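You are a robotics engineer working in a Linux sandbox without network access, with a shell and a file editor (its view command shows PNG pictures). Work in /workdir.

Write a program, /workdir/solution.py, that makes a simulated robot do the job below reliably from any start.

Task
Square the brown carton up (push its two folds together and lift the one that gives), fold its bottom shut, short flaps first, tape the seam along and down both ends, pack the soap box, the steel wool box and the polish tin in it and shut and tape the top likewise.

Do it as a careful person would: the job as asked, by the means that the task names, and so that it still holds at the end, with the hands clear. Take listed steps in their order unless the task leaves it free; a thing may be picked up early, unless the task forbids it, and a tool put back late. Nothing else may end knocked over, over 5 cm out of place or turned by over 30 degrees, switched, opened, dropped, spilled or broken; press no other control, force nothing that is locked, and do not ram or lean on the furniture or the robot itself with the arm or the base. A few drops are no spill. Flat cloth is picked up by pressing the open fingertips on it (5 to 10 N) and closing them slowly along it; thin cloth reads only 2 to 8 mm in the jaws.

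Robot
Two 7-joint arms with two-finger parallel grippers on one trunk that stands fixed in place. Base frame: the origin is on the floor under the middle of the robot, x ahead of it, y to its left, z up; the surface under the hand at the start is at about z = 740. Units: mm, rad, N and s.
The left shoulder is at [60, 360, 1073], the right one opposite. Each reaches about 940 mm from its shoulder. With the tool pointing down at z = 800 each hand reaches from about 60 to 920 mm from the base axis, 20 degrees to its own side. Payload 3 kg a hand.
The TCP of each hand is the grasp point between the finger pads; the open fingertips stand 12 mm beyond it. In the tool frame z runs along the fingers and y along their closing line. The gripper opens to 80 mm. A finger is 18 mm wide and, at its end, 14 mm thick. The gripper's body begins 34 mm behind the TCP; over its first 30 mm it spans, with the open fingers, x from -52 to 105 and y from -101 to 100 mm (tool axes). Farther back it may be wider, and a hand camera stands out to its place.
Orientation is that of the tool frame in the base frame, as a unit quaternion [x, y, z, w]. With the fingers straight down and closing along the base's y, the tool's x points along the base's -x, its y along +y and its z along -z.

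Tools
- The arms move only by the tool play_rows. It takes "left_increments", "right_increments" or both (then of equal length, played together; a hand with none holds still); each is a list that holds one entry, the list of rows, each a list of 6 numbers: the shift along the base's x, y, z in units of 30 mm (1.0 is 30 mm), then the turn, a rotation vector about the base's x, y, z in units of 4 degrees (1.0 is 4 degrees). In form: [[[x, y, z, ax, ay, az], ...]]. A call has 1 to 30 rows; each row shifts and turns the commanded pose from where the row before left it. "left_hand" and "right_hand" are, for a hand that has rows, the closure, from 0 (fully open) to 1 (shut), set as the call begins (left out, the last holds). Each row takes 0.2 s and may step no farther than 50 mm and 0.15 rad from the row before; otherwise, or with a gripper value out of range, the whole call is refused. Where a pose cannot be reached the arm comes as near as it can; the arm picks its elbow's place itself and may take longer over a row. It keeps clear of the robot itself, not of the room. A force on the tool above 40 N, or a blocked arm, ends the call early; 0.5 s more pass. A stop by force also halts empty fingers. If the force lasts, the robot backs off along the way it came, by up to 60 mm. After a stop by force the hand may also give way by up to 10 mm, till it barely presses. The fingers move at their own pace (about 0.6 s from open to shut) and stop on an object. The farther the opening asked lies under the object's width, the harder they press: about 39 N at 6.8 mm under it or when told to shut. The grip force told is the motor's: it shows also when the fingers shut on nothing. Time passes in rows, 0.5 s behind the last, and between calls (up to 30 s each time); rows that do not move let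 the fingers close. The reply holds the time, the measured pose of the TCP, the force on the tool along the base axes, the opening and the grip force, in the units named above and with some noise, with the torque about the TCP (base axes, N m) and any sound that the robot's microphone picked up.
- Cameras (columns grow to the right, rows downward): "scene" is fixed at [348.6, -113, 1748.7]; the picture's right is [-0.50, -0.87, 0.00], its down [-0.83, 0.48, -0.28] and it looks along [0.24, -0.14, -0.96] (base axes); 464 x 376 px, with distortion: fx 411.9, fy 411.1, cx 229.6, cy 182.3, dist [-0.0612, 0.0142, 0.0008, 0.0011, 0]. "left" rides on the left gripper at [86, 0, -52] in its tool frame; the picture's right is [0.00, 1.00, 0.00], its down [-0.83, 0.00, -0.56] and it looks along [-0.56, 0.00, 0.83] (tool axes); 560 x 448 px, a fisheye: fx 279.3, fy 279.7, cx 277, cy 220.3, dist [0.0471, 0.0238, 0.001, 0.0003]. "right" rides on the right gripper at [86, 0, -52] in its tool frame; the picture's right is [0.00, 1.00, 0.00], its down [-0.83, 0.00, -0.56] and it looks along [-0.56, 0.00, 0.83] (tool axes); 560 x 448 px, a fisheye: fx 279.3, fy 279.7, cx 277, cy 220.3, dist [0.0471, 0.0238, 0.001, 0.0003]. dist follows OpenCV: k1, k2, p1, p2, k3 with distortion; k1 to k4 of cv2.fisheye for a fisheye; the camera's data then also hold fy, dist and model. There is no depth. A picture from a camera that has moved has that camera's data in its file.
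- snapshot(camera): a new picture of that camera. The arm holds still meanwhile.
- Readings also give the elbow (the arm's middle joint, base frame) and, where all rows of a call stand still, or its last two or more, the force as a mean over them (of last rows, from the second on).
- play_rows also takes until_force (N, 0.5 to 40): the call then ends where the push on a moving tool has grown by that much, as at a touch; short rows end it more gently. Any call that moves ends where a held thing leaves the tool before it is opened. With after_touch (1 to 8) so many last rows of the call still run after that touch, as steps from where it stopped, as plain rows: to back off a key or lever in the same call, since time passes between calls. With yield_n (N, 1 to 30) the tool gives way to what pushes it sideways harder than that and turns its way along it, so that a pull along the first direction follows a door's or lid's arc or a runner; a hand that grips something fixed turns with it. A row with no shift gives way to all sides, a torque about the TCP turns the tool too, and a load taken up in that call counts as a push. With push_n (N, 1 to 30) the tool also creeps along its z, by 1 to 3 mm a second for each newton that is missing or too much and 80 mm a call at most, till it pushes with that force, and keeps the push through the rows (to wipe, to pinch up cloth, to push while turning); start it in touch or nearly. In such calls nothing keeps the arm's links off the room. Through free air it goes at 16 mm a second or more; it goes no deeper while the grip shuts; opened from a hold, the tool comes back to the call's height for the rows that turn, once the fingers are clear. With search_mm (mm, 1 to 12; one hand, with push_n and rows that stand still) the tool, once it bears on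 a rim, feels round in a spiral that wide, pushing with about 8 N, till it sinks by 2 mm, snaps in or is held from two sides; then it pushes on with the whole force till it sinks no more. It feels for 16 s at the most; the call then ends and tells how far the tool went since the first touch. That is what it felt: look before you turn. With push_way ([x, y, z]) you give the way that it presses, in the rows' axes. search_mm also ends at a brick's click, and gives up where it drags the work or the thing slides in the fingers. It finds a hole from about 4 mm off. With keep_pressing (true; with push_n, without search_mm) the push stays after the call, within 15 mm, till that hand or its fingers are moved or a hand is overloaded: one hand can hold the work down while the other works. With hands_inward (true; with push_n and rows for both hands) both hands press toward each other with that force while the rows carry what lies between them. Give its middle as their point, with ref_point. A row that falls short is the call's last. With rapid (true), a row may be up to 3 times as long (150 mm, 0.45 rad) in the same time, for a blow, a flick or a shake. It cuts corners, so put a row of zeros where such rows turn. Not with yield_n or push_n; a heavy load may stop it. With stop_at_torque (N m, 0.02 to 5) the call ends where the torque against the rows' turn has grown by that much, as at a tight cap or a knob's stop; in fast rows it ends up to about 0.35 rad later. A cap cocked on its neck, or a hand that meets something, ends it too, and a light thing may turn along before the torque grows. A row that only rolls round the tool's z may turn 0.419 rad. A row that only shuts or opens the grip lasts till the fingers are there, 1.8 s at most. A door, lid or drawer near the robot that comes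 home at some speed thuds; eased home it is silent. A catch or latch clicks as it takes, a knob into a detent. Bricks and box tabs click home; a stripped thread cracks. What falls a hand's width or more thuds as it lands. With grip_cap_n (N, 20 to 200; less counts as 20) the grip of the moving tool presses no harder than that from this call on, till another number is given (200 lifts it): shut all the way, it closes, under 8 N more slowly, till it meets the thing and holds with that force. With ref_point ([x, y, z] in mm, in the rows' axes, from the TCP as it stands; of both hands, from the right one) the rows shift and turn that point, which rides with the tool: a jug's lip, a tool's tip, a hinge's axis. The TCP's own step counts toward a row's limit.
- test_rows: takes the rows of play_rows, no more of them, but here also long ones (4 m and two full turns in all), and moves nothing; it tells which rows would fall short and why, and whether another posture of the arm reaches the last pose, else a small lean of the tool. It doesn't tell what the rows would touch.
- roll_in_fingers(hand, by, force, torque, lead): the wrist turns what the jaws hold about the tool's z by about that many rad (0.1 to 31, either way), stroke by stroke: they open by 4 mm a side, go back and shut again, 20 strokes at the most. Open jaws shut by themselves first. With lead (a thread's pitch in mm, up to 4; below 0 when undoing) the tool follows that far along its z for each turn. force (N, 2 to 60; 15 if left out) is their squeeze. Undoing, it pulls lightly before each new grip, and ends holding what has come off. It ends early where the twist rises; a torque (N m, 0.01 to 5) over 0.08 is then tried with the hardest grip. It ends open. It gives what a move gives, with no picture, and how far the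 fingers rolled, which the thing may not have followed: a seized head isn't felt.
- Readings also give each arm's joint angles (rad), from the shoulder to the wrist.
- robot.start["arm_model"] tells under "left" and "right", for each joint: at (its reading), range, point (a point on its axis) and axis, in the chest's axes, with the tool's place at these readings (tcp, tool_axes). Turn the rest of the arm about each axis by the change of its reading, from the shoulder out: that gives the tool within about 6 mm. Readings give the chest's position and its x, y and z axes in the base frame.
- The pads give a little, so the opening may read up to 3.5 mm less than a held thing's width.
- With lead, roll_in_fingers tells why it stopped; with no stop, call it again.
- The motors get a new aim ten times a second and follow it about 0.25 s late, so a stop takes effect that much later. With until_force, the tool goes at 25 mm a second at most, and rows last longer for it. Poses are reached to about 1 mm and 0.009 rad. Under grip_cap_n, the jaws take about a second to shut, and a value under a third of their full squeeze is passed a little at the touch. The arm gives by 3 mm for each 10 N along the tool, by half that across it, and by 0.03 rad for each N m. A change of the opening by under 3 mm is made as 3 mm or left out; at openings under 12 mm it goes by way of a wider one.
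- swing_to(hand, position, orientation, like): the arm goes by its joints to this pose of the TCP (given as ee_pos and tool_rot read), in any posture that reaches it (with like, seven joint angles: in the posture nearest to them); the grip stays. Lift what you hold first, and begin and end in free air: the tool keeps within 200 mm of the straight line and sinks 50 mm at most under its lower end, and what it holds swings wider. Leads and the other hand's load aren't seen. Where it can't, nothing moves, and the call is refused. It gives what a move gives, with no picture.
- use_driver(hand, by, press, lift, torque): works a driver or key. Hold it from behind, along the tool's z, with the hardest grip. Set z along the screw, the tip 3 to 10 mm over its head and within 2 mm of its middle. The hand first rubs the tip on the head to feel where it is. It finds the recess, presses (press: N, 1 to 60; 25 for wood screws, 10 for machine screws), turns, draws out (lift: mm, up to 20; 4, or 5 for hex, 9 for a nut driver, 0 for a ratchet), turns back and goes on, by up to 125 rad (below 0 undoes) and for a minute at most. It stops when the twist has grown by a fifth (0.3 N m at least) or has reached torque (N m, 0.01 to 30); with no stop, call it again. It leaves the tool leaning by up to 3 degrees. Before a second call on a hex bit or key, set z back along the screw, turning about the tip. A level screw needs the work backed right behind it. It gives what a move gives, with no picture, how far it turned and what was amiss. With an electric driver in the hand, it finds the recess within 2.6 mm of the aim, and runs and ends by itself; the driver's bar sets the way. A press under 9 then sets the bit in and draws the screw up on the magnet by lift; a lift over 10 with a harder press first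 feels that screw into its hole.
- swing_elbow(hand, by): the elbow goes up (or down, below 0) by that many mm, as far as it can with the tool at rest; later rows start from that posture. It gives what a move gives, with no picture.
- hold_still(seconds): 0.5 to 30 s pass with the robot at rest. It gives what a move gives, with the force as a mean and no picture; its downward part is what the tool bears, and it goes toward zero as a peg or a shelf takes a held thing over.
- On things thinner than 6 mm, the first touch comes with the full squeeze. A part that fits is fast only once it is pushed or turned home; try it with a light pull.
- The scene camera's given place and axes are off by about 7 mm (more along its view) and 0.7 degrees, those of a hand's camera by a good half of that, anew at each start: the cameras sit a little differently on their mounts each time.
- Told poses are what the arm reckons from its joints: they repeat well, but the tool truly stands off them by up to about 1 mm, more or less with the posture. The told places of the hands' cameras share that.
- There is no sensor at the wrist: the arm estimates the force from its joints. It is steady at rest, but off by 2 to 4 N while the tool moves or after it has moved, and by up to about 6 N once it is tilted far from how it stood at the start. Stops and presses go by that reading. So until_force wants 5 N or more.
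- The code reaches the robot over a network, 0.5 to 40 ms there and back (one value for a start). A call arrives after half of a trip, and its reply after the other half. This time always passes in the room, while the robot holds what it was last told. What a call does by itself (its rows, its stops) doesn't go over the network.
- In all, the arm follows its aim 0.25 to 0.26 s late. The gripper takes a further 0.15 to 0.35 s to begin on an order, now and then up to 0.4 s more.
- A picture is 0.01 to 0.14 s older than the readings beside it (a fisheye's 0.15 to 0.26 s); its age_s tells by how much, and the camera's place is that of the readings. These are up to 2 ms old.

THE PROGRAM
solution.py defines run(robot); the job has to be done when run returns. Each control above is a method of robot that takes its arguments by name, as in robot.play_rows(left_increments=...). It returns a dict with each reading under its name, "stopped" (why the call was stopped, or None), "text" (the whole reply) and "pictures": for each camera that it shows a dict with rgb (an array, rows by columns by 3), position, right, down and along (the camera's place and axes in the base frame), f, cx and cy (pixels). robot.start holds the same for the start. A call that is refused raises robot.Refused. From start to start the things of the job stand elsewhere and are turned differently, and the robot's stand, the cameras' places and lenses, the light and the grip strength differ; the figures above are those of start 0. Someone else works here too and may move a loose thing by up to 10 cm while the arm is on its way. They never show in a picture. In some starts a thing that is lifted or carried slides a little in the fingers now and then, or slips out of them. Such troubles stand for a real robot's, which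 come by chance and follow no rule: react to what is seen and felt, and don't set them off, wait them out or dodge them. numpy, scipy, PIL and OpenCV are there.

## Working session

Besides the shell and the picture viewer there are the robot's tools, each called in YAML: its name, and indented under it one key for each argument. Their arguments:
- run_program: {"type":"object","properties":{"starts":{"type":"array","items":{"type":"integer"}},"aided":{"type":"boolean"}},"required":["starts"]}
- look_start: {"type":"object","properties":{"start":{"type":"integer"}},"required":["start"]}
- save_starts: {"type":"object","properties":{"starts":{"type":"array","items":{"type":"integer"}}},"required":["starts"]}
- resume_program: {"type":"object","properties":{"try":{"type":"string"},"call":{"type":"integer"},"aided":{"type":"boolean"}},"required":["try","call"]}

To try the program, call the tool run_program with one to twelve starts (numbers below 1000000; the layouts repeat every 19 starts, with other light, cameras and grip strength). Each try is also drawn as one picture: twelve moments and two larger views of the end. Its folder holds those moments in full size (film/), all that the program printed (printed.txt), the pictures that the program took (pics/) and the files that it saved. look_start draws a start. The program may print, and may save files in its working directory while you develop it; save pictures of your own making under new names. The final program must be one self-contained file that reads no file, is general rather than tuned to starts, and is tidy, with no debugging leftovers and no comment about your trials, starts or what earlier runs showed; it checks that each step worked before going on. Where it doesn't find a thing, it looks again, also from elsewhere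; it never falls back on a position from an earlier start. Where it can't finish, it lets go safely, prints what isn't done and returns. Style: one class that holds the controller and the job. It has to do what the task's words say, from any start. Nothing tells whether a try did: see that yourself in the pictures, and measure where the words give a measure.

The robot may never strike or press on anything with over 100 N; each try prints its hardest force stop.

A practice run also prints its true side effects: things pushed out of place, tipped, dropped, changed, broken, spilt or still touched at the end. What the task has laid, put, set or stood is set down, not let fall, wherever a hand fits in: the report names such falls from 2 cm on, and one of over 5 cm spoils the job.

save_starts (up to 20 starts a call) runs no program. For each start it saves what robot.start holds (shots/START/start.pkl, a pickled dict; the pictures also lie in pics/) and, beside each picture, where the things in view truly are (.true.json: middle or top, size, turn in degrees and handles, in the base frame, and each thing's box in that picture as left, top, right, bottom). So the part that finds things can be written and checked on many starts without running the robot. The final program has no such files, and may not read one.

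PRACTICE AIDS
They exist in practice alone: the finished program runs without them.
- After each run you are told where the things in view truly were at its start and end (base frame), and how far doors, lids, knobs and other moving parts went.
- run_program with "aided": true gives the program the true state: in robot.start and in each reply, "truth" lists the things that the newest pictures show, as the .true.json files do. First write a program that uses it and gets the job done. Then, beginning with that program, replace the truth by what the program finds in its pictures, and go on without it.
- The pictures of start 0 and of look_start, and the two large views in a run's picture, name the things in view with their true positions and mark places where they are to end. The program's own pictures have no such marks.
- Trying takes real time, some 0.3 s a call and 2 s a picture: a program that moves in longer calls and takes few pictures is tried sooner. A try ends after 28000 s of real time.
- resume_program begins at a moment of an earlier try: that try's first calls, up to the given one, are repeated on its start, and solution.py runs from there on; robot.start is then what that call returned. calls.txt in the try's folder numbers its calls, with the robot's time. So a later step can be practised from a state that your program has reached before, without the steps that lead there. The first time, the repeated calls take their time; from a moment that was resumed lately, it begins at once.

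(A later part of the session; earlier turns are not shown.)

```bash
cd /workdir && cat dev/c_see.py
```

```text
    # ---------------------------------------------------------------- pictures

    def look(self, *cameras):
        """Takes pictures, by default with both hands."""
        return [self.develop(camera, self.robot.snapshot(camera=camera)['pictures'][camera])
                for camera in cameras or HANDS]

    def develop(self, camera, picture):
        """Adds the tint (log red/green, log blue/green, log brightness, less the table's) and the hands as boxes."""
        logs = np.log(cv2.GaussianBlur(np.asarray(picture['rgb'], np.float32), (0, 0), 0.8) + 12)
        tint = np.dstack([logs[..., 0] - logs[..., 1], logs[..., 2] - logs[..., 1], logs.mean(2)])
        pixels = tint[:300:4, 40:-40:4].reshape(-1, 3)
        pixels = pixels[pixels[:, 2] > np.percentile(pixels[:, 2], 80) - 0.7]
        table = np.array([0.02, -0.08, 0.0])
        for reach in (0.22, 0.14, 0.08, 0.06):
            alike = np.linalg.norm(pixels[:, :2] - table[:2], axis=1) < reach
            if alike.sum() > 50:
                table = np.median(pixels[alike], 0)
        hands = []
        for hand in HANDS:
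            p, rot = self.pose(hand)
            finger = self.width(hand) / 2 + 16
            for centre, half in (((0, 0, -70), (33, 105, 38)), ((0, 0, -200), (52, 52, 92)),
                                 ((0, finger, -11), (13, 19, 26)), ((0, -finger, -11), (13, 19, 26))):
                hands.append((p + rot @ centre, rot, np.array(half)))
        return {**picture, 'camera': camera, 'tint': (tint - table).astype(np.float32), 'hands': hands}

    def eye(self, picture, mounts=None):
        """The camera's pose, corrected for how it sits on its mount."""
        mount = (mounts or self.mounts)[picture['camera']]
        axes = np.column_stack([picture['right'], picture['down'], picture['along']])
        return picture['position'] + axes @ mount[:3], axes @ cv2.Rodrigues(np.radians(mount[3:]))[0]

    def project(self, picture, points, mounts=None):
        position, axes = self.eye(picture, mounts)
        x, y, z = np.moveaxis((points - position) @ axes, -1, 0)
        k = picture['dist']
        if picture['model'] == 'fisheye':
            radius = np.hypot(x, y) + 1e-9
            angle = np.arctan2(radius, z)
            scale = angle * np.polyval([*k[3::-1], 1], np.minimum(angle, 1.3) ** 2) / radius
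        else:
            z = np.maximum(z, 1)
            scale = np.polyval([k[1], k[0], 1], np.minimum((x * x + y * y) / z ** 2, 1)) / z
        return np.stack([picture['f'] * scale * x + picture['cx'], picture['fy'] * scale * y + picture['cy']], -1)

    def visible(self, picture, points, boxes=()):
        """Tells which points lie in the picture with no hand and no box (centre, axes, half size) before them."""
        position = self.eye(picture)[0]
        size = np.array(picture['tint'].shape[1::-1])
        off = self.project(picture, points) - size / 2
        seen = (np.abs(off) < size / 2 - 4).all(-1) & (np.linalg.norm(off, axis=-1) < 0.56 * size[0])
        short = 1 - 0.5 / np.linalg.norm(points - position, axis=-1)
        for centre, axes, half in [*boxes, *picture['hands']]:
            start, way = (position - centre) @ axes, (points - position) @ axes + 1e-9
            cuts = np.array([(-half - start) / way, (half - start) / way])
            enters, leaves = cuts.min(0).max(-1), cuts.max(0).min(-1)
            seen &= (enters > leaves) | (enters > short) | (leaves < 0)
        return seen

    @staticmethod
    def sample(picture, pixels):
        return cv2.remap(picture['tint'], pixels.astype(np.float32), None, cv2.INTER_LINEAR)

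    def tint_at(self, picture, points):
        return self.sample(picture, self.project(picture, points))

    @staticmethod
    def coloured(tint, colour):
        hue, tolerance, least, most = colour
        saturation = np.hypot(tint[..., 0], tint[..., 1])
        return (np.abs(wrap(bearing(tint) - hue)) < tolerance) & (saturation > least) & (saturation < most)

    # ---------------------------------------------------------------- finding things

    def sight(self, name, pictures, around=(600, 0), reach=(400, 800)):
        """Fits a thing's outline to each patch of its colour. Returns the best (place, yaw), if one fits."""
        colour, shape = LOOKS[name]
        cell = max(reach) / 260
        top = TABLE + shape[:, 2].max()
        plane = lattice(*[np.arange(mid - half, mid + half, cell) for mid, half in zip(around, reach)], top)
        ways = ring(1).T
        size = cv2.contourArea(cv2.convexHull(shape[:, :2].astype(np.float32))) ** 0.5
        best, least = None, 3 + size / 20
        for picture in pictures:
            position = self.eye(picture)[0]
            mask = self.coloured(self.tint_at(picture, plane), colour).astype(np.uint8)
            for operation, width in ((cv2.MORPH_CLOSE, 9), (cv2.MORPH_OPEN, size / 10)):
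                kernel = cv2.getStructuringElement(cv2.MORPH_ELLIPSE, (int(width / cell) | 1,) * 2)
                mask = cv2.morphologyEx(mask, operation, kernel)

            def misfit(guess, extent):
                rays = shape @ turn(Z, guess[2]).T + [*guess[:2], TABLE] - position
                return ((position + rays * (top - position[2]) / rays[:, 2:]) @ ways).max(0) - extent

            for patch in cv2.findContours(mask, cv2.RETR_EXTERNAL, cv2.CHAIN_APPROX_SIMPLE)[0]:
                if not 0.6 < cv2.contourArea(cv2.convexHull(patch)) ** 0.5 * cell / size < 2:
                    continue
                seen = (plane[patch[:, 0, 1], patch[:, 0, 0]] @ ways).max(0)
                guesses = [[*-2 * (ways * misfit([0, 0, yaw], seen)).mean(1)[:2], yaw] for yaw in range(0, 180, 15)]
                fit = least_squares(misfit, min(guesses, key=lambda guess: np.abs(misfit(guess, seen)).sum()),
                                    loss='soft_l1', args=[seen])
                if np.abs(fit.fun).mean() < least:
                    best, least = (np.array([*fit.x[:2], TABLE]), fit.x[2]), np.abs(fit.fun).mean()
        return best

    def find(self, name, hand):
        """Looks for a thing where it was last seen, then over the whole table from other places."""
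        found = name in self.places and self.sight(name, self.look(hand), self.places[name][0], (300, 300))
        for aside, inward, ahead in ((270, 0, -60), (300, -35, -20), (250, 35, -60), (280, 0, 50)):
            if not found:
                self.move(self.by(**{hand: (TABLE + 350 - self.aim[hand][0][2]) * Z}),
                          {hand: self.lookout(hand, 350, aside, inward, ahead)})
                found = self.sight(name, self.look(hand, 'scene'))
        if not found:
            raise Trouble(f'the {name} is nowhere to be seen')
        self.places[name] = found

    def survey(self):
        """Finds the things and the table's free part, and chooses where to work and where the goods wait."""
        self.stand_by(350, aside=170, inward=0, ahead=-60)
        pictures = self.look()
        self.move({'left': self.lookout('left', 350, 380, 0, -40), 'right': self.lookout('right', 350, 310, 0, -40)})
        pictures += self.look(*HANDS, 'scene')
        self.places = {name: found for name in LOOKS if (found := self.sight(name, pictures))}

        cells = lattice(np.arange(250, 850, 4), np.arange(-150, 750, 4), TABLE)
        seen, taken = np.zeros((2, *cells.shape[:2]), bool)
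        for picture in pictures[0], pictures[2]:
            tint, visible = self.tint_at(picture, cells), self.visible(picture, cells)
            seen |= visible
            taken |= visible & ~(self.coloured(cv2.blur(tint, (3, 3)), GREY) & (tint[..., 2] > -0.9))
        count, labels = cv2.connectedComponents((seen & ~taken).astype(np.uint8), connectivity=4)
        if count < 2:
            raise Trouble('the table is not to be seen')
        free = labels == np.bincount(labels[labels > 0]).argmax()
        edge = np.percentile(cells[free.argmax(0), 0, 0][free.any(0)], 20)
        self.spot = np.maximum(HANDY_SPOT, (edge + HALF_TUBE) * X)

        room = cv2.distanceTransform(np.pad(free, 1).astype(np.uint8), cv2.DIST_L2, 5)[1:-1, 1:-1] * 4
        spots = cells[(room > 68) & (cells[..., 0] > 435) & (cells[..., 1] > self.flat_spot()[1] + 415)]
        for name in GOODS:
            if not len(spots):
                raise Trouble('there is no room to put the goods aside')
            self.aside[name] = spots[np.argmin(spots @ [0.3, 1, 0])]
            spots = spots[np.linalg.norm(spots - self.aside[name], axis=1) > 120]

    # ---------------------------------------------------------------- measuring the carton

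    @staticmethod
    def boards(carton):
        """The carton as boxes: the wall, the flap in work and the other flap of each side."""
        parts = []
        for k, angle in enumerate(carton.flaps):
            middle, out, half, height = ((HALF_L * X, heading(-carton.skew), HALF_W, SHORT_WALL) if k < 2 else
                                         (HALF_W * heading(90 - carton.skew), Y, HALF_L, LONG_WALL))
            middle, out = (-1) ** k * (middle + out * BOARD / 2), (-1) ** k * out
            hinge = np.array([-out[1], out[0], 0])
            parts.append((middle, [hinge, out, Z], (half, BOARD / 2, height / 2)))
            for up, bend in ((Z, angle), (-Z, 90 if carton.stance == 'upright' else 0)):
                way, normal = up * cos(bend) - out * sin(bend), up * sin(bend) + out * cos(bend)
                parts.append((middle + (up * height + way * FLAP) / 2, [hinge, normal, way], (half - 3, BOARD / 2, FLAP / 2)))
        frame = turn(Z, carton.yaw) @ STANCES[carton.stance]
        boxes = [(frame @ centre, frame @ np.transpose(axes), np.array(half)) for centre, axes, half in parts]
        lowest = min(centre[2] - np.abs(axes[2]) @ half for centre, axes, half in boxes)
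        return [(carton.centre + centre - lowest * Z, axes, half) for centre, axes, half in boxes]

    def silhouettes(self, pictures, carton):
        """Draws the carton as each picture would show it, at half size."""
        outlines = np.array([centre + BORDER * half @ axes.T for centre, axes, half in self.boards(carton)])
        masks = np.zeros((len(pictures), *pictures[0]['tint'][::2, ::2, 0].shape), np.uint8)
        for picture, mask in zip(pictures, masks):
            for outline in (self.project(picture, outlines) * 8).astype(np.int32):
                cv2.fillPoly(mask, [outline], 1, shift=4)
        return masks

    def edges(self, pictures, models, only=range(12)):
        """Follows the visible edges of the first model (carton, cameras' mounts).

        Returns for points on them how strong an edge the pictures show at ACROSS pixels from there,
        and by how many pixels that way the same points lie in the other models.
        """
        boxes = self.boards(models[0][0])
        board, local = [], []
        for k, (axis, other), side, face in itertools.product(only, ((X, Z), (Z, X)), (-1, 1), (-Y, Y)):
            half = boxes[k][2]
            for place in np.linspace(-1, 1, int(half @ axis / 5))[1:-1]:
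                point = (place * axis + side * other) * half
                board.append(k)
                local.append([point + face * half, point + face * half + axis, point + 6 * side * other])

        def points(boards):
            centres, axes = (np.array([box[i] for box in boards])[board] for i in (0, 1))
            return centres + np.einsum('nij,nkj->kni', axes, local)

        here, onward, beyond = points(boxes)
        others = [(points(self.boards(carton))[0], mounts) for carton, mounts in models]
        joined = np.any([(np.abs((beyond - centre) @ axes) < half).all(1) for centre, axes, half in boxes], 0)
        strengths, shifts = [np.zeros((1, len(ACROSS)))], [np.zeros((1, len(models)))]
        for picture in pictures:
            seen = self.visible(picture, here, boxes) & ~joined
            if seen.any():
                pixels, further = self.project(picture, np.array([here[seen], onward[seen]]), models[0][1])
                normal = (further - pixels)[:, ::-1] * [1, -1] / np.linalg.norm(further - pixels, axis=1)[:, None]
                before, after = (self.sample(picture, pixels[:, None] + (ACROSS[:, None] + d) * normal[:, None])
                                 for d in (-0.7, 0.7))
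                contrast = np.square((after - before) * [20, 20, 10]).sum(2)
                strengths.append(contrast / (contrast + 1))
                shifts.append(np.transpose([((self.project(picture, there[seen], mounts) - pixels) * normal).sum(1)
                                            for there, mounts in others]))
        return np.vstack(strengths), np.vstack(shifts)[:, 1:]

    def fit(self, pictures, model, guess, spread):
        """Finds the numbers with which the model's edges lie on the pictures'. `spread` is how unsure each guess is."""
        numbers = np.array(guess, float)
        prior = np.diag(3 / np.square(spread))
        for widths in ((5, 3), (2, 1.5)):
            strength, shift = self.edges(pictures, [model(numbers + nudge) for nudge in [0, *np.eye(len(guess)) / 10]])
            slope, change = shift * 10, np.zeros(len(guess))
            for width in np.repeat(widths, 25):
                weight = strength * np.exp(-0.5 * ((ACROSS - (slope @ change)[:, None]) / width) ** 2)
                change = np.linalg.solve((slope.T * weight.sum(1)) @ slope + prior,
                                         slope.T @ (weight @ ACROSS) + prior @ (guess - numbers))
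            numbers += change
        return numbers

    def measure(self, pictures, expected):
        """Fits the carton's silhouette, each open flap and then all edges. Returns it and how well it matches."""
        card = np.array([self.coloured(picture['tint'][::2, ::2], BROWN_OR_TAPE) for picture in pictures]) - 0.5

        def shaped(x, y, yaw, skew, *flaps):
            return Carton(np.array([x, y, TABLE]), yaw, expected.stance, skew, flaps)

        def mismatch(place):
            return -card[self.silhouettes(pictures, shaped(*place, *expected.flaps)) > 0].sum()

        def support(k, angle):
            strength, _ = self.edges(pictures, [(shaped(*place, *flaps[:k], angle, *flaps[k + 1:]), None)], [3 * k + 1])
            return (strength[:, np.abs(ACROSS) < 2].mean(1) - strength.mean(1)).sum() / (len(strength) + 20)

        simplex = np.vstack([np.zeros(4), np.diag([40, 40, 15, -8])]) + [*expected.centre[:2], expected.yaw, expected.skew]
        place = min((minimize(mismatch, simplex[0], method='Nelder-Mead',
                              options={'initial_simplex': simplex + [0, 0, twist, 0], 'xatol': 0.7, 'fatol': 20})
                     for twist in (0, -45, 35)), key=lambda result: result.fun).x
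        place[2] = expected.yaw + wrap(place[2] - expected.yaw, 180)
        flaps = list(expected.flaps)
        loose = expected.stance != 'lying' and min(flaps) < 89
        for k in (2, 3, 0, 1) if loose else ():
            flaps[k] = max(range(-66, 100, 3), key=lambda angle: support(k, angle) + 0.03 * (abs(angle - flaps[k]) < 8))
        carton = shaped(*self.fit(pictures, lambda numbers: (shaped(*numbers), None), np.r_[place, flaps],
                                  [6, 6, 3, 3] + [6 if loose else 0.05] * 4))
        masks = self.silhouettes(pictures, carton)
        around = np.array([cv2.dilate(mask, np.ones((13, 13))) - mask for mask in masks])
        return carton, (card * masks).sum() / (masks.sum() + 1) - (card * around).sum() / (around.sum() + 1)

    def locate(self, **changes):
        """Checks that the carton has changed in these ways, and measures it."""
        expected = self.carton._replace(**changes)
        carton, match = self.measure(self.look(), expected)
        if match < 0.55:
            self.stand_by(400, aside=240, inward=30)
            carton, match = self.measure(self.look(), expected)
        if match < 0.55:
            raise Trouble(f'the carton is not seen {expected.stance}')
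        self.carton = carton

    def calibrate(self):
        """Learns how the cameras sit on the hands: however these turn, the flat carton must show in one place."""
        def model(numbers):
            carton = self.carton._replace(centre=np.r_[numbers[:2], TABLE], yaw=numbers[2], skew=numbers[3])
            return carton, {**self.mounts, 'left': numbers[4:10], 'right': numbers[10:]}

        pictures = []
        for aside, inward, ahead in ((150, -15, -85), (150, 90, 0), (140, 40, -85)):
            self.move({hand: shifted(self.lookout(hand, 260, aside, inward, ahead), self.carton.centre - self.spot)
                       for hand in HANDS})
            pictures += self.look()
        guess = np.r_[self.carton.centre[:2], self.carton.yaw, FLAT, np.zeros(12)]
        self.carton, self.mounts = model(self.fit(pictures, model, guess, [8, 8, 3, 1] + [4, 4, 5, 0.4, 0.4, 0.4] * 2))
```

```bash
cd /workdir && sed -n 1,290p dev/d_job.py
```

```text
    @property
    def along(self):
        return heading(self.carton.yaw)

    @property
    def across(self):
        return heading(self.carton.yaw + 90)

    @property
    def rim(self):
        """The height of the creases of the long flaps in work."""
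        return LONG_WALL + (BOARD / 2 if self.carton.stance == 'upright' else FLAP)

    def at(self, along, across, up):
        return self.carton.centre + along * self.along + across * self.across + up * Z

    def is_at(self, spot, yaw, tolerance):
        return np.linalg.norm(self.carton.centre - spot) < tolerance and abs(self.carton.yaw - yaw) < tolerance / 3

    # ---------------------------------------------------------------- taking and setting down

    def take(self, hand, name, parts, grasp, width, hover):
        """Hovers till the thing's parts are seen where grasp() expects them, then grips and lifts it."""
        for part in set(parts) - set(self.places):
            self.find(part, hand)
        self.move({hand: shifted(grasp(), 190 * Z)}, grip={hand: 80}, rest=0)
        for _ in range(TRIES):
            before = grasp()
            self.move({hand: shifted(before, hover)})
            for part in parts:
                self.find(part, hand)
            if np.linalg.norm(grasp()[0] - before[0]) < 15:
                break
        self.move({hand: shifted(grasp(), 65 * Z)}, grip={hand: width + 24}, step=30)
        self.move({hand: grasp()}, step=5, guard=10)
        self.grip(hand, 0)
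        if not 0.55 * width < self.width(hand) < width + 4:
            raise Trouble(f'the {name} is not in the fingers')
        self.held[hand] = name, self.aim[hand]

    def set_down(self, hand, pose, slack=20):
        """Lowers what the hand holds to this pose, or till it stands on something, and lets go."""
        with suppress(Trouble):
            self.move({hand: pose}, step=5, guard=12)
        self.grip(hand, self.width(hand) + slack)
        del self.held[hand]
        self.move(self.by(**{hand: 40 * Z}), step=14, rest=0)

    def put_back(self, hand):
        pose = self.held[hand][1]
        self.move({hand: shifted(pose, 300 * Z + 30 * Y)}, {hand: shifted(pose, 50 * Z)}, step=35, twist=7)
        self.set_down(hand, pose, 26)
        self.move(self.by(**{hand: 130 * Z - 30 * X}))

    def pick(self, name, lean=0):
        """Lifts a good with the left hand, whose fingers lean by `lean` toward the camera's side."""
        length, width, height = GOODS[name]

        def grasp():
            centre, yaw = self.places[name]
            easy = 140 + wrap(bearing(self.aim['left'][1][:, 0]) - 140) / 10
            side = heading(140 if length == width else easy + wrap(yaw - easy, 180))
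            off_middle = 10 if lean and length > width else 0
            return placed(centre + (height - 15) * Z + off_middle * side, tool(side * sin(lean) - Z * cos(lean), side))

        self.take('left', name, [name], grasp, width, 80 * Z)
        self.move(self.by(left=80 * Z), step=25, rest=0)

    def put_aside(self, name):
        self.pick(name)
        down = placed(self.aside[name] + (GOODS[name][2] - 14) * Z, DOWN)
        self.move({'left': shifted(down, 80 * Z)}, {'left': shifted(down, 50 * Z)})
        self.set_down('left', down)
        self.move(self.by(left=90 * Z))
        self.places[name] = self.aside[name], 0.0
        self.find(name, 'left')
        if self.places[name][0][1] < self.aside[name][1] - 30:
            raise Trouble(f'the {name} is still in the way')

    # ---------------------------------------------------------------- setting the carton up

    def flat_spot(self):
        """Where the flat carton is opened: at the work spot, if the right hand keeps off the tape gun there."""
        spot = self.spot - HALF_W * Y
        if 'tape roll' in self.places:
            spot[1] = max(spot[1], self.places['tape roll'][0][1] + 375)
        return spot

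    def slide_flat(self):
        """Presses on the flat carton with both hands and slides it to where there is room."""
        def press(up):
            return {'left': placed(self.at(-135, 0, 8 + up), tool(-Z, -self.along)),
                    'right': placed(self.at(115, 0, 12.5 + up), tool(-Z, self.along))}

        self.stand_by(350, aside=230, inward=10, ahead=-60)
        self.find('flat carton', 'right')
        centre, yaw = self.places['flat carton']
        self.carton = Carton(centre, wrap(yaw + 90, 180) - 90, 'lying', FLAT, OPEN)
        self.move(press(130), press(45), grip={'left': 70, 'right': 70})
        self.move(press(6), step=5, guard=10)
        self.move(press(-3), step=2)
        self.carton = self.carton._replace(centre=self.flat_spot(), yaw=-90.0)
        self.move(press(-3), step=12, twist=2)
        self.move(press(50), step=15, rest=0)
        self.stand_by(280)
        self.locate()
        if not self.is_at(self.flat_spot(), -90, 20):
            raise Trouble('the flat carton did not slide along')
        self.calibrate()
        self.stand_by(280)

    def at_folds(self, angle, gap=0.0, up=0.0):
        """Both hands' fingertips against the folds of the lying carton, its short walls raised by `angle`."""
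        angles, *columns = zip((12, -6, 0, 6, 0), (20, -6, 0, 4, 0), (30, -1, 0, 3, 0), (50, -1, 0, 3, 0), (60, 0, 0, 3, 1),
                               (90, 7.5, 30, 3, 1), (101, 16, 30, 3, 2), (112, 38, 30, 1, 3), (120, 38, 30, 0, 0.5))
        back, lean, push, down = (np.interp(angle, angles, column) for column in columns)
        middle = self.at(-HALF_W * sin(self.carton.skew), 0, up)
        left = middle - (HALF_L + back + gap) * self.along + (18 * sin(lean) + 2.2) * Z
        right = middle + (HALF_L + 2 * HALF_W * cos(angle) - push + gap) * self.along + (4 + 2 * HALF_W * sin(angle) - down) * Z
        return {'left': placed(left, tool(self.along * sin(lean) - Z * cos(lean), -self.along), -9 * X),
                'right': placed(right, tool(-self.along * sin(15) - Z * cos(15), self.along), -9 * X)}

    def square_up(self):
        """Pushes the folds together, lifts the one that gives and bends the walls on, so that they keep square."""
        def right(*angles, gap=0.0, up=0.0):
            return [{'right': self.at_folds(angle, gap, up)['right']} for angle in angles]

        first = max(2, 90 - self.carton.skew)
        self.move(self.at_folds(first, 60, 190), self.at_folds(first, 16, 40), grip={'left': 45, 'right': 45})
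        self.move(self.at_folds(first, 16, 4), step=5, guard=10)
        self.move(self.at_folds(first, 16), *[self.at_folds(first + more) for more in (0, 3, 6, 10)], step=2.5)
        self.move(*[self.at_folds(angle) for angle in range(20, 91, 10) if angle > first + 10], step=8)
        self.move(self.at_folds(101), self.at_folds(112), step=6)
        self.move(self.by(left=90 * Z - 120 * self.along), step=25, rest=0)
        self.move(*right(120, 128, 135), step=6)
        self.wait(12)
        self.move(*right(125, 115, 105, 95, gap=2, up=5), *right(90, gap=13, up=11), step=8, rest=0)
        self.move(self.by(left=120 * Z, right=50 * Z + 20 * self.along), step=30, rest=0)
        self.stand_by(330)
        self.locate(centre=self.at(-HALF_W * sin(self.carton.skew), 0, 0), skew=0.0)
        if abs(self.carton.skew) > 7:
            raise Trouble('the carton is not square')

    def quarter_turn(self, inward, half, heights, hold=(0, 0), start=45, shift=np.zeros(3)):
        """Squeezes the carton between the two walls `half` from its middle and rolls its top away from the robot.

        The left hand pushes along `inward`. The middle is at `heights` before and after, the fingers touch
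        at `hold` (away, up) from it, and the hands begin turned by `start`. It ends shifted by `shift`.
        """
        middle = self.at(0, 0, heights[0])
        way = turn(inward, start) @ -Z

        def squeeze(gap, part=0.0, up=0.0):
            station, rolled = {}, turn(inward, -90 * part)
            moved = self.at(0, 0, heights[0] * cos(90 * part) + heights[1] * sin(90 * part) + up) + shift * part
            for hand, side in HANDS.items():
                touch = middle + hold[0] * np.cross(Z, inward) + hold[1] * Z - side * inward * (half + gap)
                p, rot = placed(touch, tool(side * inward * cos(24) + way * sin(24), -way), 9 * X)
                station[hand] = moved + rolled @ (p - middle), rolled @ rot
            return station

        self.move(squeeze(55, up=170), squeeze(12), grip={'left': 64, 'right': 64}, step=25, rest=0)
        self.move(squeeze(-3.5), step=4)
        self.move(*[squeeze(-3.5, part, 12) for part in np.linspace(0, 1, 16)], step=14, rest=0)
        self.move(squeeze(-3.5, 1, 1), step=4)
        self.move(squeeze(12, 1, 1), step=5, rest=0)
        self.move(squeeze(60, 1, 160), rest=0)
        self.stand_by(370)

    def stand_bottom_up(self):
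        self.quarter_turn(self.along, HALF_L + BOARD, (HALF_W + BOARD, HALF_TUBE), (0, 8), 35, self.spot - self.carton.centre)
        self.locate(centre=self.spot, yaw=self.carton.yaw + 180, stance='bottom up')

    def bring_to_spot(self):
        """Pinches the left long flap and carries the open carton, just over the table, to the work spot."""
        def pinch(out, up=0.0):
            way = Z * cos(self.carton.flaps[2]) - self.across * sin(self.carton.flaps[2])
            return {'left': (self.at(0, HALF_W + BOARD / 2, self.rim + up) + (FLAP - 18 + out) * way, tool(-way, self.along))}

        for _ in range(2):
            if self.is_at(self.spot, HANDY_YAW, 15):
                return
            lift = 14 if self.carton.flaps[2] > -20 else 2
            self.move({**pinch(45, 20), 'right': self.lookout('right', 370, 310)}, pinch(45), grip={'left': 40})
            self.move(pinch(0), step=5, guard=10)
            self.grip('left', 0)
            self.move(pinch(0, lift), step=7, rest=0)
            self.carton = self.carton._replace(centre=self.spot, yaw=HANDY_YAW)
            self.move(pinch(0, lift), step=15, twist=5)
            self.move(pinch(0), step=5)
            self.grip('left', 40)
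            self.move(pinch(70), step=25, rest=0)
            self.stand_by(self.rim + 193)
            self.locate()

    def turn_upright(self):
        end = HALF_L + BOARD
        if self.carton.stance == 'bottom up':
            self.quarter_turn(-self.across, HALF_W + BOARD, (HALF_TUBE, end))
            self.locate(stance='on end')
        self.quarter_turn(-self.across, HALF_W + BOARD, (end, (LONG_WALL + BOARD) / 2), (-12, 0), 62, self.spot - self.carton.centre)
        self.locate(centre=self.spot, stance='upright', flaps=OPEN)

    # ---------------------------------------------------------------- the flaps

    def fold_short_flaps(self):
        """Bends both short flaps far into the carton and holds them, so that they spring back to level."""
        opening, steep = {'left': 42, 'right': 80}, {'left': 90, 'right': 76}

        def press(angle, gap=0.0, radius=None):
            station = {}
            radius = radius or np.interp(angle, [0, 90], [58, 40])
            for hand, side in HANDS.items():
                inward = -side * self.along
                rot = tool(inward * cos(steep[hand]) - Z * sin(steep[hand]), np.cross(inward, Z))
                spread = inward * sin(steep[hand]) + Z * cos(steep[hand])
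                way, outer = inward * sin(angle) + Z * cos(angle), Z * sin(angle) - inward * cos(angle)
                finger = max(0, -14 * spread @ outer, 20 - 0.35 * (angle + 90 - steep[hand]))
                crease = self.at(side * (HALF_L + BOARD / 2), 0, self.rim - BOARD)
                station[hand] = placed(crease + radius * way + (BOARD / 2 + gap + finger) * outer - opening[hand] / 2 * spread, rot)
            return station

        self.bring_to_spot()
        first = min(*self.carton.flaps[:2], 40)
        self.move(press(first, 6, 95), grip=opening, step=35)
        self.move(press(first, 6), step=5, guard=10)
        self.move(*[press(angle) for angle in np.linspace(first, 147, 22)])
        self.wait(12)
        self.move(*[press(angle) for angle in np.linspace(147, 60, 9)], press(25, 5, 100), rest=0)
        self.stand_by(self.rim + 193)
        self.locate(flaps=(86, 86, *self.carton.flaps[2:]))
        if min(self.carton.flaps[:2]) < 80.5:
            raise Trouble('a short flap sprang back up')

    def on_long_flaps(self, angle, radius, gap, face, steep):
        """Both hands' fingertips on the long flaps' outer (face = 1) or inner (face = -1) sides."""
        station = {}
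        for hand, side in HANDS.items():
            inward = -side * self.across
            rot = tool(inward * cos(steep) - Z * sin(steep), -inward)
            normal = face * (Z * sin(angle) - inward * cos(angle))
            touch = self.at(0, side * (HALF_W + BOARD / 2), self.rim) + radius * (inward * sin(angle) + Z * cos(angle))
            station[hand] = placed(touch + normal * (BOARD / 2 + gap + 9 * abs(rot[:, 0] @ normal)), rot)
        return station

    def spread_long_flaps(self):
        """Bends the long flaps outward, out of the way of the hand that packs."""
        def press(angle, radius=58, gap=0):
            return self.on_long_flaps(angle, radius, gap, -1, 60)

        self.bring_to_spot()
        self.move(press(0, 130, 5), press(0, 95, 18), grip={'left': 60, 'right': 60})
        self.move(press(0, gap=18), step=5, guard=10)
        self.move(*[press(angle, 58 + angle / 8) for angle in np.linspace(0, -75, 13)], step=10)
        self.wait(5)
        self.move(press(-50, 55), press(-25, 60), press(-15, 130), step=25, rest=0)
        self.stand_by(self.rim + 193)
        self.locate(flaps=(0, 0, -41, -41))
        if max(self.carton.flaps[2:]) > -32:
            raise Trouble('a long flap sprang back up')

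    def holding(self, along, across, skew, steep, press):
        """The open left hand pressing on the shut flaps, its fingers' line `skew` off the seam."""
        inward = heading(self.carton.yaw - 90 + skew)
        rot = tool(inward * cos(steep) - Z * sin(steep), -inward)
        return {'left': placed(self.at(along, across, self.rim + BOARD / 2 - press), rot, 9 * X)}

    def fold_long_flaps(self):
        """Folds both long flaps down and leaves the left hand holding them both."""
        def press(angle, gap=-1.0):
            radius, steep = (np.interp(angle, [-50, 0, 90], values) for values in ([66, 60, 40], [55, 55, 48]))
            return self.on_long_flaps(angle, radius, gap, 1, steep)

        def beside(up):
            return {hand: shifted(press(first, 12)[hand], side * 20 * self.across + up * Z) for hand, side in HANDS.items()}

        first = min(*self.carton.flaps[2:], 30) - 3
        self.move(beside(90), beside(0), press(first, 12), grip={'left': 80, 'right': 80}, step=25, rest=0)
        self.move(*[press(angle) for angle in np.arange(first, 90, 5)], press(90), press(90, -5))
        self.wait(3)
        if max(self.pose(hand)[0][2] - self.aim[hand][0][2] for hand in HANDS) > 8:
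            raise Trouble('a long flap did not go down')
        self.move(self.by(left=50 * Z + 10 * self.across), self.holding(-48, 6, 26, 60, -50), step=20, rest=0)
        self.move(self.holding(-48, 0, 26, 60, -8), step=8, rest=0)
        self.move(self.holding(-48, 0, 26, 60, 6), step=3)
        self.move(self.by(right=20 * Z), self.by(right=90 * Z - 80 * self.across), step=15, rest=0)

    # ---------------------------------------------------------------- taping

    def handle_in_fingers(self):
```

```bash
cd /workdir && sed -n 291,600p dev/d_job.py; cat dev/z_final.py
```

```text
        return self.coloured(self.look('right')[0]['tint'], RED)

    def take_gun(self):
        def grasp():
            roll, handle = self.places['tape roll'][0], self.places['gun handle'][0]
            lie = turn(Z, bearing(handle - roll) - bearing(GUN_HANDLE))
            return roll + lie @ GUN_GRIP, lie @ DOWN

        self.take('right', 'tape gun', ['tape roll', 'gun handle'], grasp, HANDLE, 170 * Z - 30 * X)
        before = self.handle_in_fingers()
        self.move(self.by(right=40 * Z), step=12, rest=0)
        self.move(self.by(right=220 * Z + 30 * Y), step=35, rest=0)
        self.roll((95, 70, 76), step=35, twist=7)
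        after = self.handle_in_fingers()
        if (before ^ after).sum() > 0.5 * before.sum():
            raise Trouble('the tape gun slid in the fingers')

    def roll(self, *points, step=6, twist=4.5, **options):
        """Leads the gun's roller through points (along, up from the shut flaps, slope of the handle)."""
        roller = DOWN.T @ (GUN_ROLLER - GUN_GRIP)
        top = self.at(0, 0, self.rim + BOARD / 2)
        self.move(*[{'right': placed(top + along * self.along + up * Z,
                                     tool(self.across, Z * sin(slope) - self.along * cos(slope)), roller - TIP * Z)}
                    for along, up, slope in points], step=step, twist=twist, **options)
        if abs(self.width('right') - HANDLE) > 3:
            raise Trouble('the tape gun twisted in the fingers')
        p, rot = self.pose('right')
        return np.array([self.along, Z]) @ (p + rot @ roller - top)

    def feel(self, along, up, slope, push):
        """Pushes the roller into a face by the vector `push` and returns where the face stops it."""
        aim = np.array([along, up]) + push
        for _ in range(4):
            felt = self.roll((*aim, slope), step=2.5, rest=3)
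            if (aim - felt) @ unit(push) > 0.55 * np.linalg.norm(push):
                return felt
            aim += 0.6 * np.array(push)
        raise Trouble('the roller did not meet the carton')

    def tape(self):
        """Rolls the tape up the far wall, along the seam and down the near wall, and cuts it there."""
        end = HALF_L + BOARD + ROLLER
        self.roll((end + 10, 30, 76), step=25)
        self.roll((end + 10, -20, 76), (end + 5, -47, 76), step=5, guard=10)
        self.carton = self.carton._replace(centre=self.at(self.feel(end, -47, 76, (-7.0, 0))[0] + 1 - end, 0, 0))
        self.roll((end - 9, -47, 76), (end - 9, -12, 76), rest=0)
        self.roll((end - 5, -2, 76), (end - 1, 6, 76), (end - 9, 17, 76), (98, 19, 76), step=4, rest=0)
        top = self.feel(98, ROLLER, 76, (0, -3.5))[1]
        self.roll((96, top - 3.5, 76), (60, top - 3.5, 72), step=5)
        self.move(self.by(left=16 * Z), self.holding(0, 54, 0, 46, -10), step=12, rest=0)
        self.move(self.holding(0, 54, 0, 46, 7), step=3)
        self.roll((-30, top - 4, 58), (-104, top - 5, 43), step=10)
        self.roll((-108, top + 4, 45), (-end - 3, top + 3, 50), (-end - 12, 2, 50), (-end - 11, -20, 45), rest=0)
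        near = self.feel(-end, -20, 42, (5.0, 0))[0]
        self.roll((near + 5, -26, 42), (near + 5, -47, 42), step=5)
        for slope in (50, 53, 56, 59):
            self.roll((near + 4, -47, slope))
            if 'snap' in self.readings['text']:
                break
        self.roll((-end - 25, -40, slope), step=10, rest=0)
        self.roll((-end - 25, 50, 70), step=25, rest=0)
        self.move(self.by(left=20 * Z), step=10, rest=0)
        self.move(self.by(left=110 * Z + 110 * self.across), rest=0)

    def inspect_tape(self):
        """Looks at both ends with the left hand: all along its way, the tape must show redder than the board."""
        for side in (1, -1):
            inward = -self.across * cos(35) - side * self.along * sin(35)
            view = placed(self.at(210 * side, 115, self.rim + 115), tool(inward * cos(80) - Z * sin(80), -inward), (86, 0, -64))
            self.move({'left': view, 'right': self.lookout('right', 330, 310)})
            picture = self.look('left')[0]
            for along, up in ((HALF_L + BOARD, -46), (HALF_L + BOARD, -20), (97, 0), (65, 0), (32, 0), (5, 0)):
                on, off = self.tint_at(picture, np.array([[self.at(side * along, across * sign, self.rim + BOARD / 2 + up)
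                                                           for across in span for sign in (1, -1)]
                                                          for span in (range(0, 14), range(38, 52))]))[..., 0]
                if np.median(on) - np.median(off) < 0.045:
                    raise Trouble('the tape has a gap')

    def seal(self):
        self.fold_long_flaps()
        self.attempt(self.take_gun, hands=['right'])
        self.tape()
        self.put_back('right')
        self.stand_by(self.rim + 193)
        self.locate(flaps=SHUT)
        self.inspect_tape()
        self.stand_by(self.rim + 193)

    # ---------------------------------------------------------------- packing

    def inside(self, up, end=0, along=0):
        """The left hand in the carton. Tilted, its fingers reach toward the far (1) or near (-1) end."""
        tilt = {1: 11, 0: 0, -1: -18}[end]
        rot = turn(self.across, -tilt) @ tool(self.across * sin(LEAN) - Z * cos(LEAN), self.across)
        return {'left': placed(self.at(along + 1.33 * tilt, 21, BOARD + up), rot)}

    def look_inside(self, name):
        """How far along the carton a good lies in it, or None."""
        self.move({**self.inside(225), 'right': self.lookout('right', 300, 330)}, step=30)
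        found = self.sight(name, self.look('left'), self.carton.centre, (160, 160))
        if found and abs((found[0] - self.carton.centre) @ self.across) < HALF_W:
            return (found[0] - self.carton.centre) @ self.along
        return None

    def pack(self, name, end):
        """Sets a good on the carton's floor: in the middle (end = 0), or slid to an end by opening the fingers."""
        self.bring_to_spot()
        if self.look_inside(name) is None:
            self.pick(name, LEAN)
            up = GOODS[name][2] - 12 + {1: 4.5, 0: 0, -1: 7}[end]
            self.move(self.by(left=150 * Z), self.inside(225))
            self.move(self.inside(120), self.inside(up + 20, end), step=5, guard=15)
            self.set_down('left', self.inside(up, end)['left'], 18 if end else 12)
        if end:
            self.move(self.inside(65), self.inside(57, -end), grip={'left': 0}, step=10, twist=5)
            self.move(self.inside(27, -end), step=5, guard=15, rest=0)
            self.move(self.inside(24, 0, 4 * end), step=6, twist=4)
            self.grip('left', 35)
            self.grip('left', 70)
            self.move(self.inside(30), rest=0)
        along = self.look_inside(name)
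        if along is None or along * end < 66 * abs(end):
            raise Trouble(f'the {name} is not in its place in the carton')
        self.stand_by(self.rim + 193)
        self.locate()

    # ---------------------------------------------------------------- the job

    def back_off(self, hands):
        """Brings these hands clear; what they hold goes back to where they took it."""
        for hand in hands:
            if hand in self.held and self.width(hand) < 15:
                del self.held[hand]
        with suppress(Trouble):
            self.move(rest=5, grip={hand: self.width(hand) + 20 for hand in hands if hand not in self.held})
        with suppress(Trouble):
            self.move(self.by(**{hand: 25 * Z - 10 * self.aim[hand][1][:, 2] for hand in hands}), step=8, rest=0)
        with suppress(Trouble):
            self.move(self.by(**{hand: max(0, TABLE + 330 - self.aim[hand][0][2]) * Z for hand in hands}), step=20)
        for hand in hands:
            if hand in self.held:
                with suppress(Trouble):
                    self.move(self.by(**{hand: 120 * Z}), step=20)
                    self.put_back(hand)
        with suppress(Trouble):
            self.stand_by(370, [hand for hand in hands if hand not in self.held], aside=140 if self.carton and len(hands) > 1 else 310)

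    def attempt(self, step, *arguments, hands=HANDS):
        """Does a step. After a trouble it brings the hands clear, looks at the carton and tries again."""
        for tried in range(1, TRIES + 1):
            try:
                return step(*arguments)
            except Trouble:
                self.back_off(hands)
                if tried == TRIES:
                    raise
                if self.carton and hands is HANDS:
                    with suppress(Trouble):
                        self.locate()

    def steps(self):
        return [('looking over the table', self.survey),
                *[(f'moving the {name} out of the way', self.put_aside, name) for name in GOODS],
                ('sliding the carton to a free place', self.slide_flat),
                ('squaring the carton up', self.square_up),
                ('standing it bottom up', self.stand_bottom_up),
                ('folding the short bottom flaps', self.fold_short_flaps),
                ('shutting and taping the bottom', self.seal),
                ('turning the carton upright', self.turn_upright),
                ('opening its top wide', self.spread_long_flaps),
                *[(f'packing the {name}', self.pack, name, end) for name, end in zip(GOODS, (-1, 1, 0))],
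                ('folding the short top flaps', self.fold_short_flaps),
                ('shutting and taping the top', self.seal)]

    def run(self):
        steps = self.steps()
        for done, (_, *step) in enumerate(steps):
            try:
                self.attempt(*step)
            except Trouble as trouble:
                print(f'Stopped: {trouble}. Not done:', ', '.join(title for title, *_ in steps[done:]) + '.')
                return
        print('The carton is packed and taped.')


def run(robot):
    Packer(robot).run()
```

```bash
cd /workdir && cat dev/y_dev.py dev/z_run.py rs ll ed.py t8.py mk.sh
```

```text
# ======================================================================== development harness
import pickle, os, time, traceback
np.set_printoptions(precision=1, suppress=True, linewidth=250)


class Tap:
    """wraps the robot: numbers and records every call"""
    def __init__(s, robot, n=0):
        s._r = robot; s.start = robot.start; s.Refused = robot.Refused; s.n = n; s.tag = ''; s.rec = []; s.T = {}; s.o = dict(robot.start); s.take(robot.start); s.owner = None
    def take(s, o):
        s.o.update(o)
        for t in o.get('truth') or []: s.T[t['name']] = t
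    def __getattr__(s, name):
        f = getattr(s._r, name)
        def g(**k):
            s.n += 1
            try: o = f(**k)
            except s.Refused as e:
                log('   REFUSED@%d' % s.n, name, e); raise
            s.take(o)
            s.rec.append((s.n, s.tag, name, k, {a: b for a, b in o.items() if a != 'pictures'}))
            if name == 'snapshot':
                c = k['camera']; pickle.dump(o, open('snap_%03d_%s.pkl' % (s.n, c), 'wb'))
            elif name != 'test_rows': s.state(o)
            return o
        return g
    def state(s, o):
        T = {t['name']: t for t in o.get('truth') or []}; c = T.get('brown carton')
        t = '%s @%d ' % (s.tag[:9], s.n)
        for h in HANDS:
            q = np.array(o[h + '_joint angles']); lim = np.array(LIM); m = np.minimum(q - lim[:, 0], lim[:, 1] - q)
            t += '%s F%s w%.0f%s ' % (h[0].upper(), str(np.round(o[h + '_force']).astype(int).tolist()).replace(' ', ''), o[h + '_width'], ' j%d:%.2f' % (m.argmin() + 1, m.min()) if m.min() < 0.2 else '')
        if c: t += '| %s y%.0f t%s ' % (str([int(v) for v in c['centre']]).replace(' ', ''), c.get('yaw'), c.get('tilt'))
        g = lambda *ns: ','.join('%d' % T['brown carton ' + n]['now'] if 'brown carton ' + n in T else '?' for n in ns)
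        t += 'B' + g(*[a + ' bottom flap' for a in ('back', 'front', 'left', 'right')]) + ' T' + g(*[a + ' top flap' for a in ('back', 'front', 'left', 'right')]) + ' W' + g('left wall')
        log(t)
        for l in o['text'].split('\n'):
            if not l.startswith(('left_', 'right_', 'chest', 't:', 'left joints', 'right joints', 'stops so')): log('   note:', l[:300])
LIM = [[-2.86234, 2.86234], [-1.72788, 1.72788], [-2.86234, 2.86234], [0.10472, 3.03687], [-2.86234, 2.86234], [-0.57596, 3.12414], [-3.64774, 2.07694]]


def log(*a):
    with open('log.txt', 'a') as f: print(*a, file=f)


def true_state(T):
    W = {w: np.array(T['brown carton' + (' %s wall' % w if w != 'front' else '')]['centre'], float) for w in ('front', 'back', 'left', 'right')}
    c = np.mean(list(W.values()), 0); d = W['right'] - W['left']
    return c, bearing(d) if abs(d[2]) < 100 else bearing(W['front'] - W['back']) + 90


class Dev(Packer):
    def find(s, name, hand):
        Packer.find(s, name, hand); c, y = s.places[name]; T = s.robot.T; o = ''
        t = T.get({'tape roll': 'red tape gun', 'gun handle': 'red tape gun', 'flat carton': 'brown carton'}.get(name, name))
        if t:
            off = {'tape roll': (38, 7.5, 0), 'gun handle': (-88.5, -16.5, 0), 'flat carton': (75, 0, 0)}.get(name, (0, 0, 0))
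            o = 'err %s %.1f' % ((c - t['centre'] - turn(Z, t['yaw']) @ off)[:2], wrap(y - t['yaw'], 180) * ('tin' not in name and 'roll' not in name))
        log('   found', name, c[:2], '%.0f' % y, o)
    def measure(s, pictures, expected):
        k, m = Packer.measure(s, pictures, expected); o = ''
        if 'brown carton back wall' in s.robot.T:
            c, y = true_state(s.robot.T); o = 'err %s %.1f' % ((k.centre - c)[:2], wrap(k.yaw - y, 180))
        log('   measured', k.stance, k.centre[:2], 'y%.1f s%.1f' % (k.yaw, k.skew), np.round(k.flaps), 'm%.2f' % m, o); return k, m
    def calibrate(s):
        Packer.calibrate(s); log('   mounts', s.mounts['left'], s.mounts['right'], s.carton.skew.round(1), (s.carton.centre - true_state(s.robot.T)[0])[:2] if s.robot.T else '')
    def survey(s):
        Packer.survey(s); log('   spot', s.spot, 'missing', set(LOOKS) - set(s.places), 'aside', *[v[:2] for v in s.aside.values()])
    def look_inside(s, name):
        a = Packer.look_inside(s, name); log('   inside', name, a and round(a)); return a
    def handle_in_fingers(s):
        m = Packer.handle_in_fingers(s); b = getattr(s, 'hm', m); s.hm = m; log('   handle', m.sum(), 'changed %.3f' % ((m ^ b).sum() / m.sum()), 'end row', np.nonzero(m.sum(1) > 20)[0].max()); return m
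    def back_off(s, hands):
        import sys; log('TROUBLE', sys.exc_info()[1]); s.robot.snapshot(camera='scene'); Packer.back_off(s, hands)


def drive(robot, cls, resume=None, first=0, last=99):
    states = {}; tap = Tap(robot); p = cls(tap)
    if resume:
        states = pickle.load(open('/workdir/runs/%s_start%s/states.pkl' % (resume, os.getcwd().split('start')[-1].split('_')[0]), 'rb'))
        tap.n, saved, T = states[first]; p.__dict__.update(saved); tap.T = {**T, **tap.T}
    try:
        for i, (_, f, *a) in enumerate(p.steps()):
            if i < first: continue
            states[i] = pickle.loads(pickle.dumps((tap.n, {k: v for k, v in p.__dict__.items() if k not in ('robot', 'readings')}, tap.T)))
            log('== step %d %s %s after call %d t=%.0f' % (i, f.__name__, a, tap.n, tap.o['t']))
            if i > last: break
            tap.tag = f.__name__
            p.attempt(f, *a)
        else: log('== step 99 DONE t=%.0f' % tap.o['t'])
    except Exception as e:
        log('FAILED', traceback.format_exc()[-900:] if not isinstance(e, Trouble) else e)
    pickle.dump(states, open('states.pkl', 'wb')); pickle.dump(tap.rec, open('rec.pkl', 'wb'))
    return p


RESUME = dict(resume=None, first=0, last=99)
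TRIES = 2


def run(robot):
    drive(robot, Dev, **RESUME)
#!/bin/bash
# rs RUN FIRST LAST  -> solution.py that resumes
cd /workdir; sed -i "s/^RESUME = .*/RESUME = dict(resume=$( [ "$1" = - ] && echo None || echo \'$1\' ), first=$2, last=$3)/" dev/z_run.py; ./mk.sh $(cat parts) y_dev z_run
#!/bin/bash
# ll RUN [pattern]  -> key lines of all starts of a run
for d in /workdir/runs/$1_start*; do echo "## ${d##*_start}"; grep -E "${2:-TROUBLE|FAILED|DONE|Error}" $d/log.txt | sed -E 's/ +/ /g; s/\[ /[/g' | cut -c1-${3:-150}; done
"""from ed import *; rep('d_job', old, new)"""
def rep(f,a,b,n=1):
    p='/workdir/dev/%s.py'%f; s=open(p).read(); assert s.count(a)==n,(s.count(a),a); open(p,'w').write(s.replace(a,b))
def block(f,a,b,new):
    p='/workdir/dev/%s.py'%f; s=open(p).read(); i=s.index(a); j=s.index(b,i) if b else len(s); open(p,'w').write(s[:i]+new+s[j:])
import pt
from pt import *
ls=pt.least_squares
def spy(*a,**k):
    f=ls(*a,**k); print('   x0',np.array(a[1]),'->',f.x,'misfit %.1f'%np.abs(f.fun).mean(),f.nfev); return f
pt.least_squares=spy
for a in sys.argv[2:]:
    run,k=a.split(':')
    for n,tag,pic,T,p in snaps(run):
        if n==int(k): t=T[{'tape roll':'red tape gun','gun handle':'red tape gun','flat carton':'brown carton'}.get(sys.argv[1],sys.argv[1])]; print(a,t['centre'],t['yaw']); print(p.sight(sys.argv[1],[pic],t['centre'],(300,300)))
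#!/bin/bash
cd /workdir; rm -f solution.py; for f in "$@"; do cat dev/$f.py >> solution.py; done; python3 -m py_compile solution.py
```

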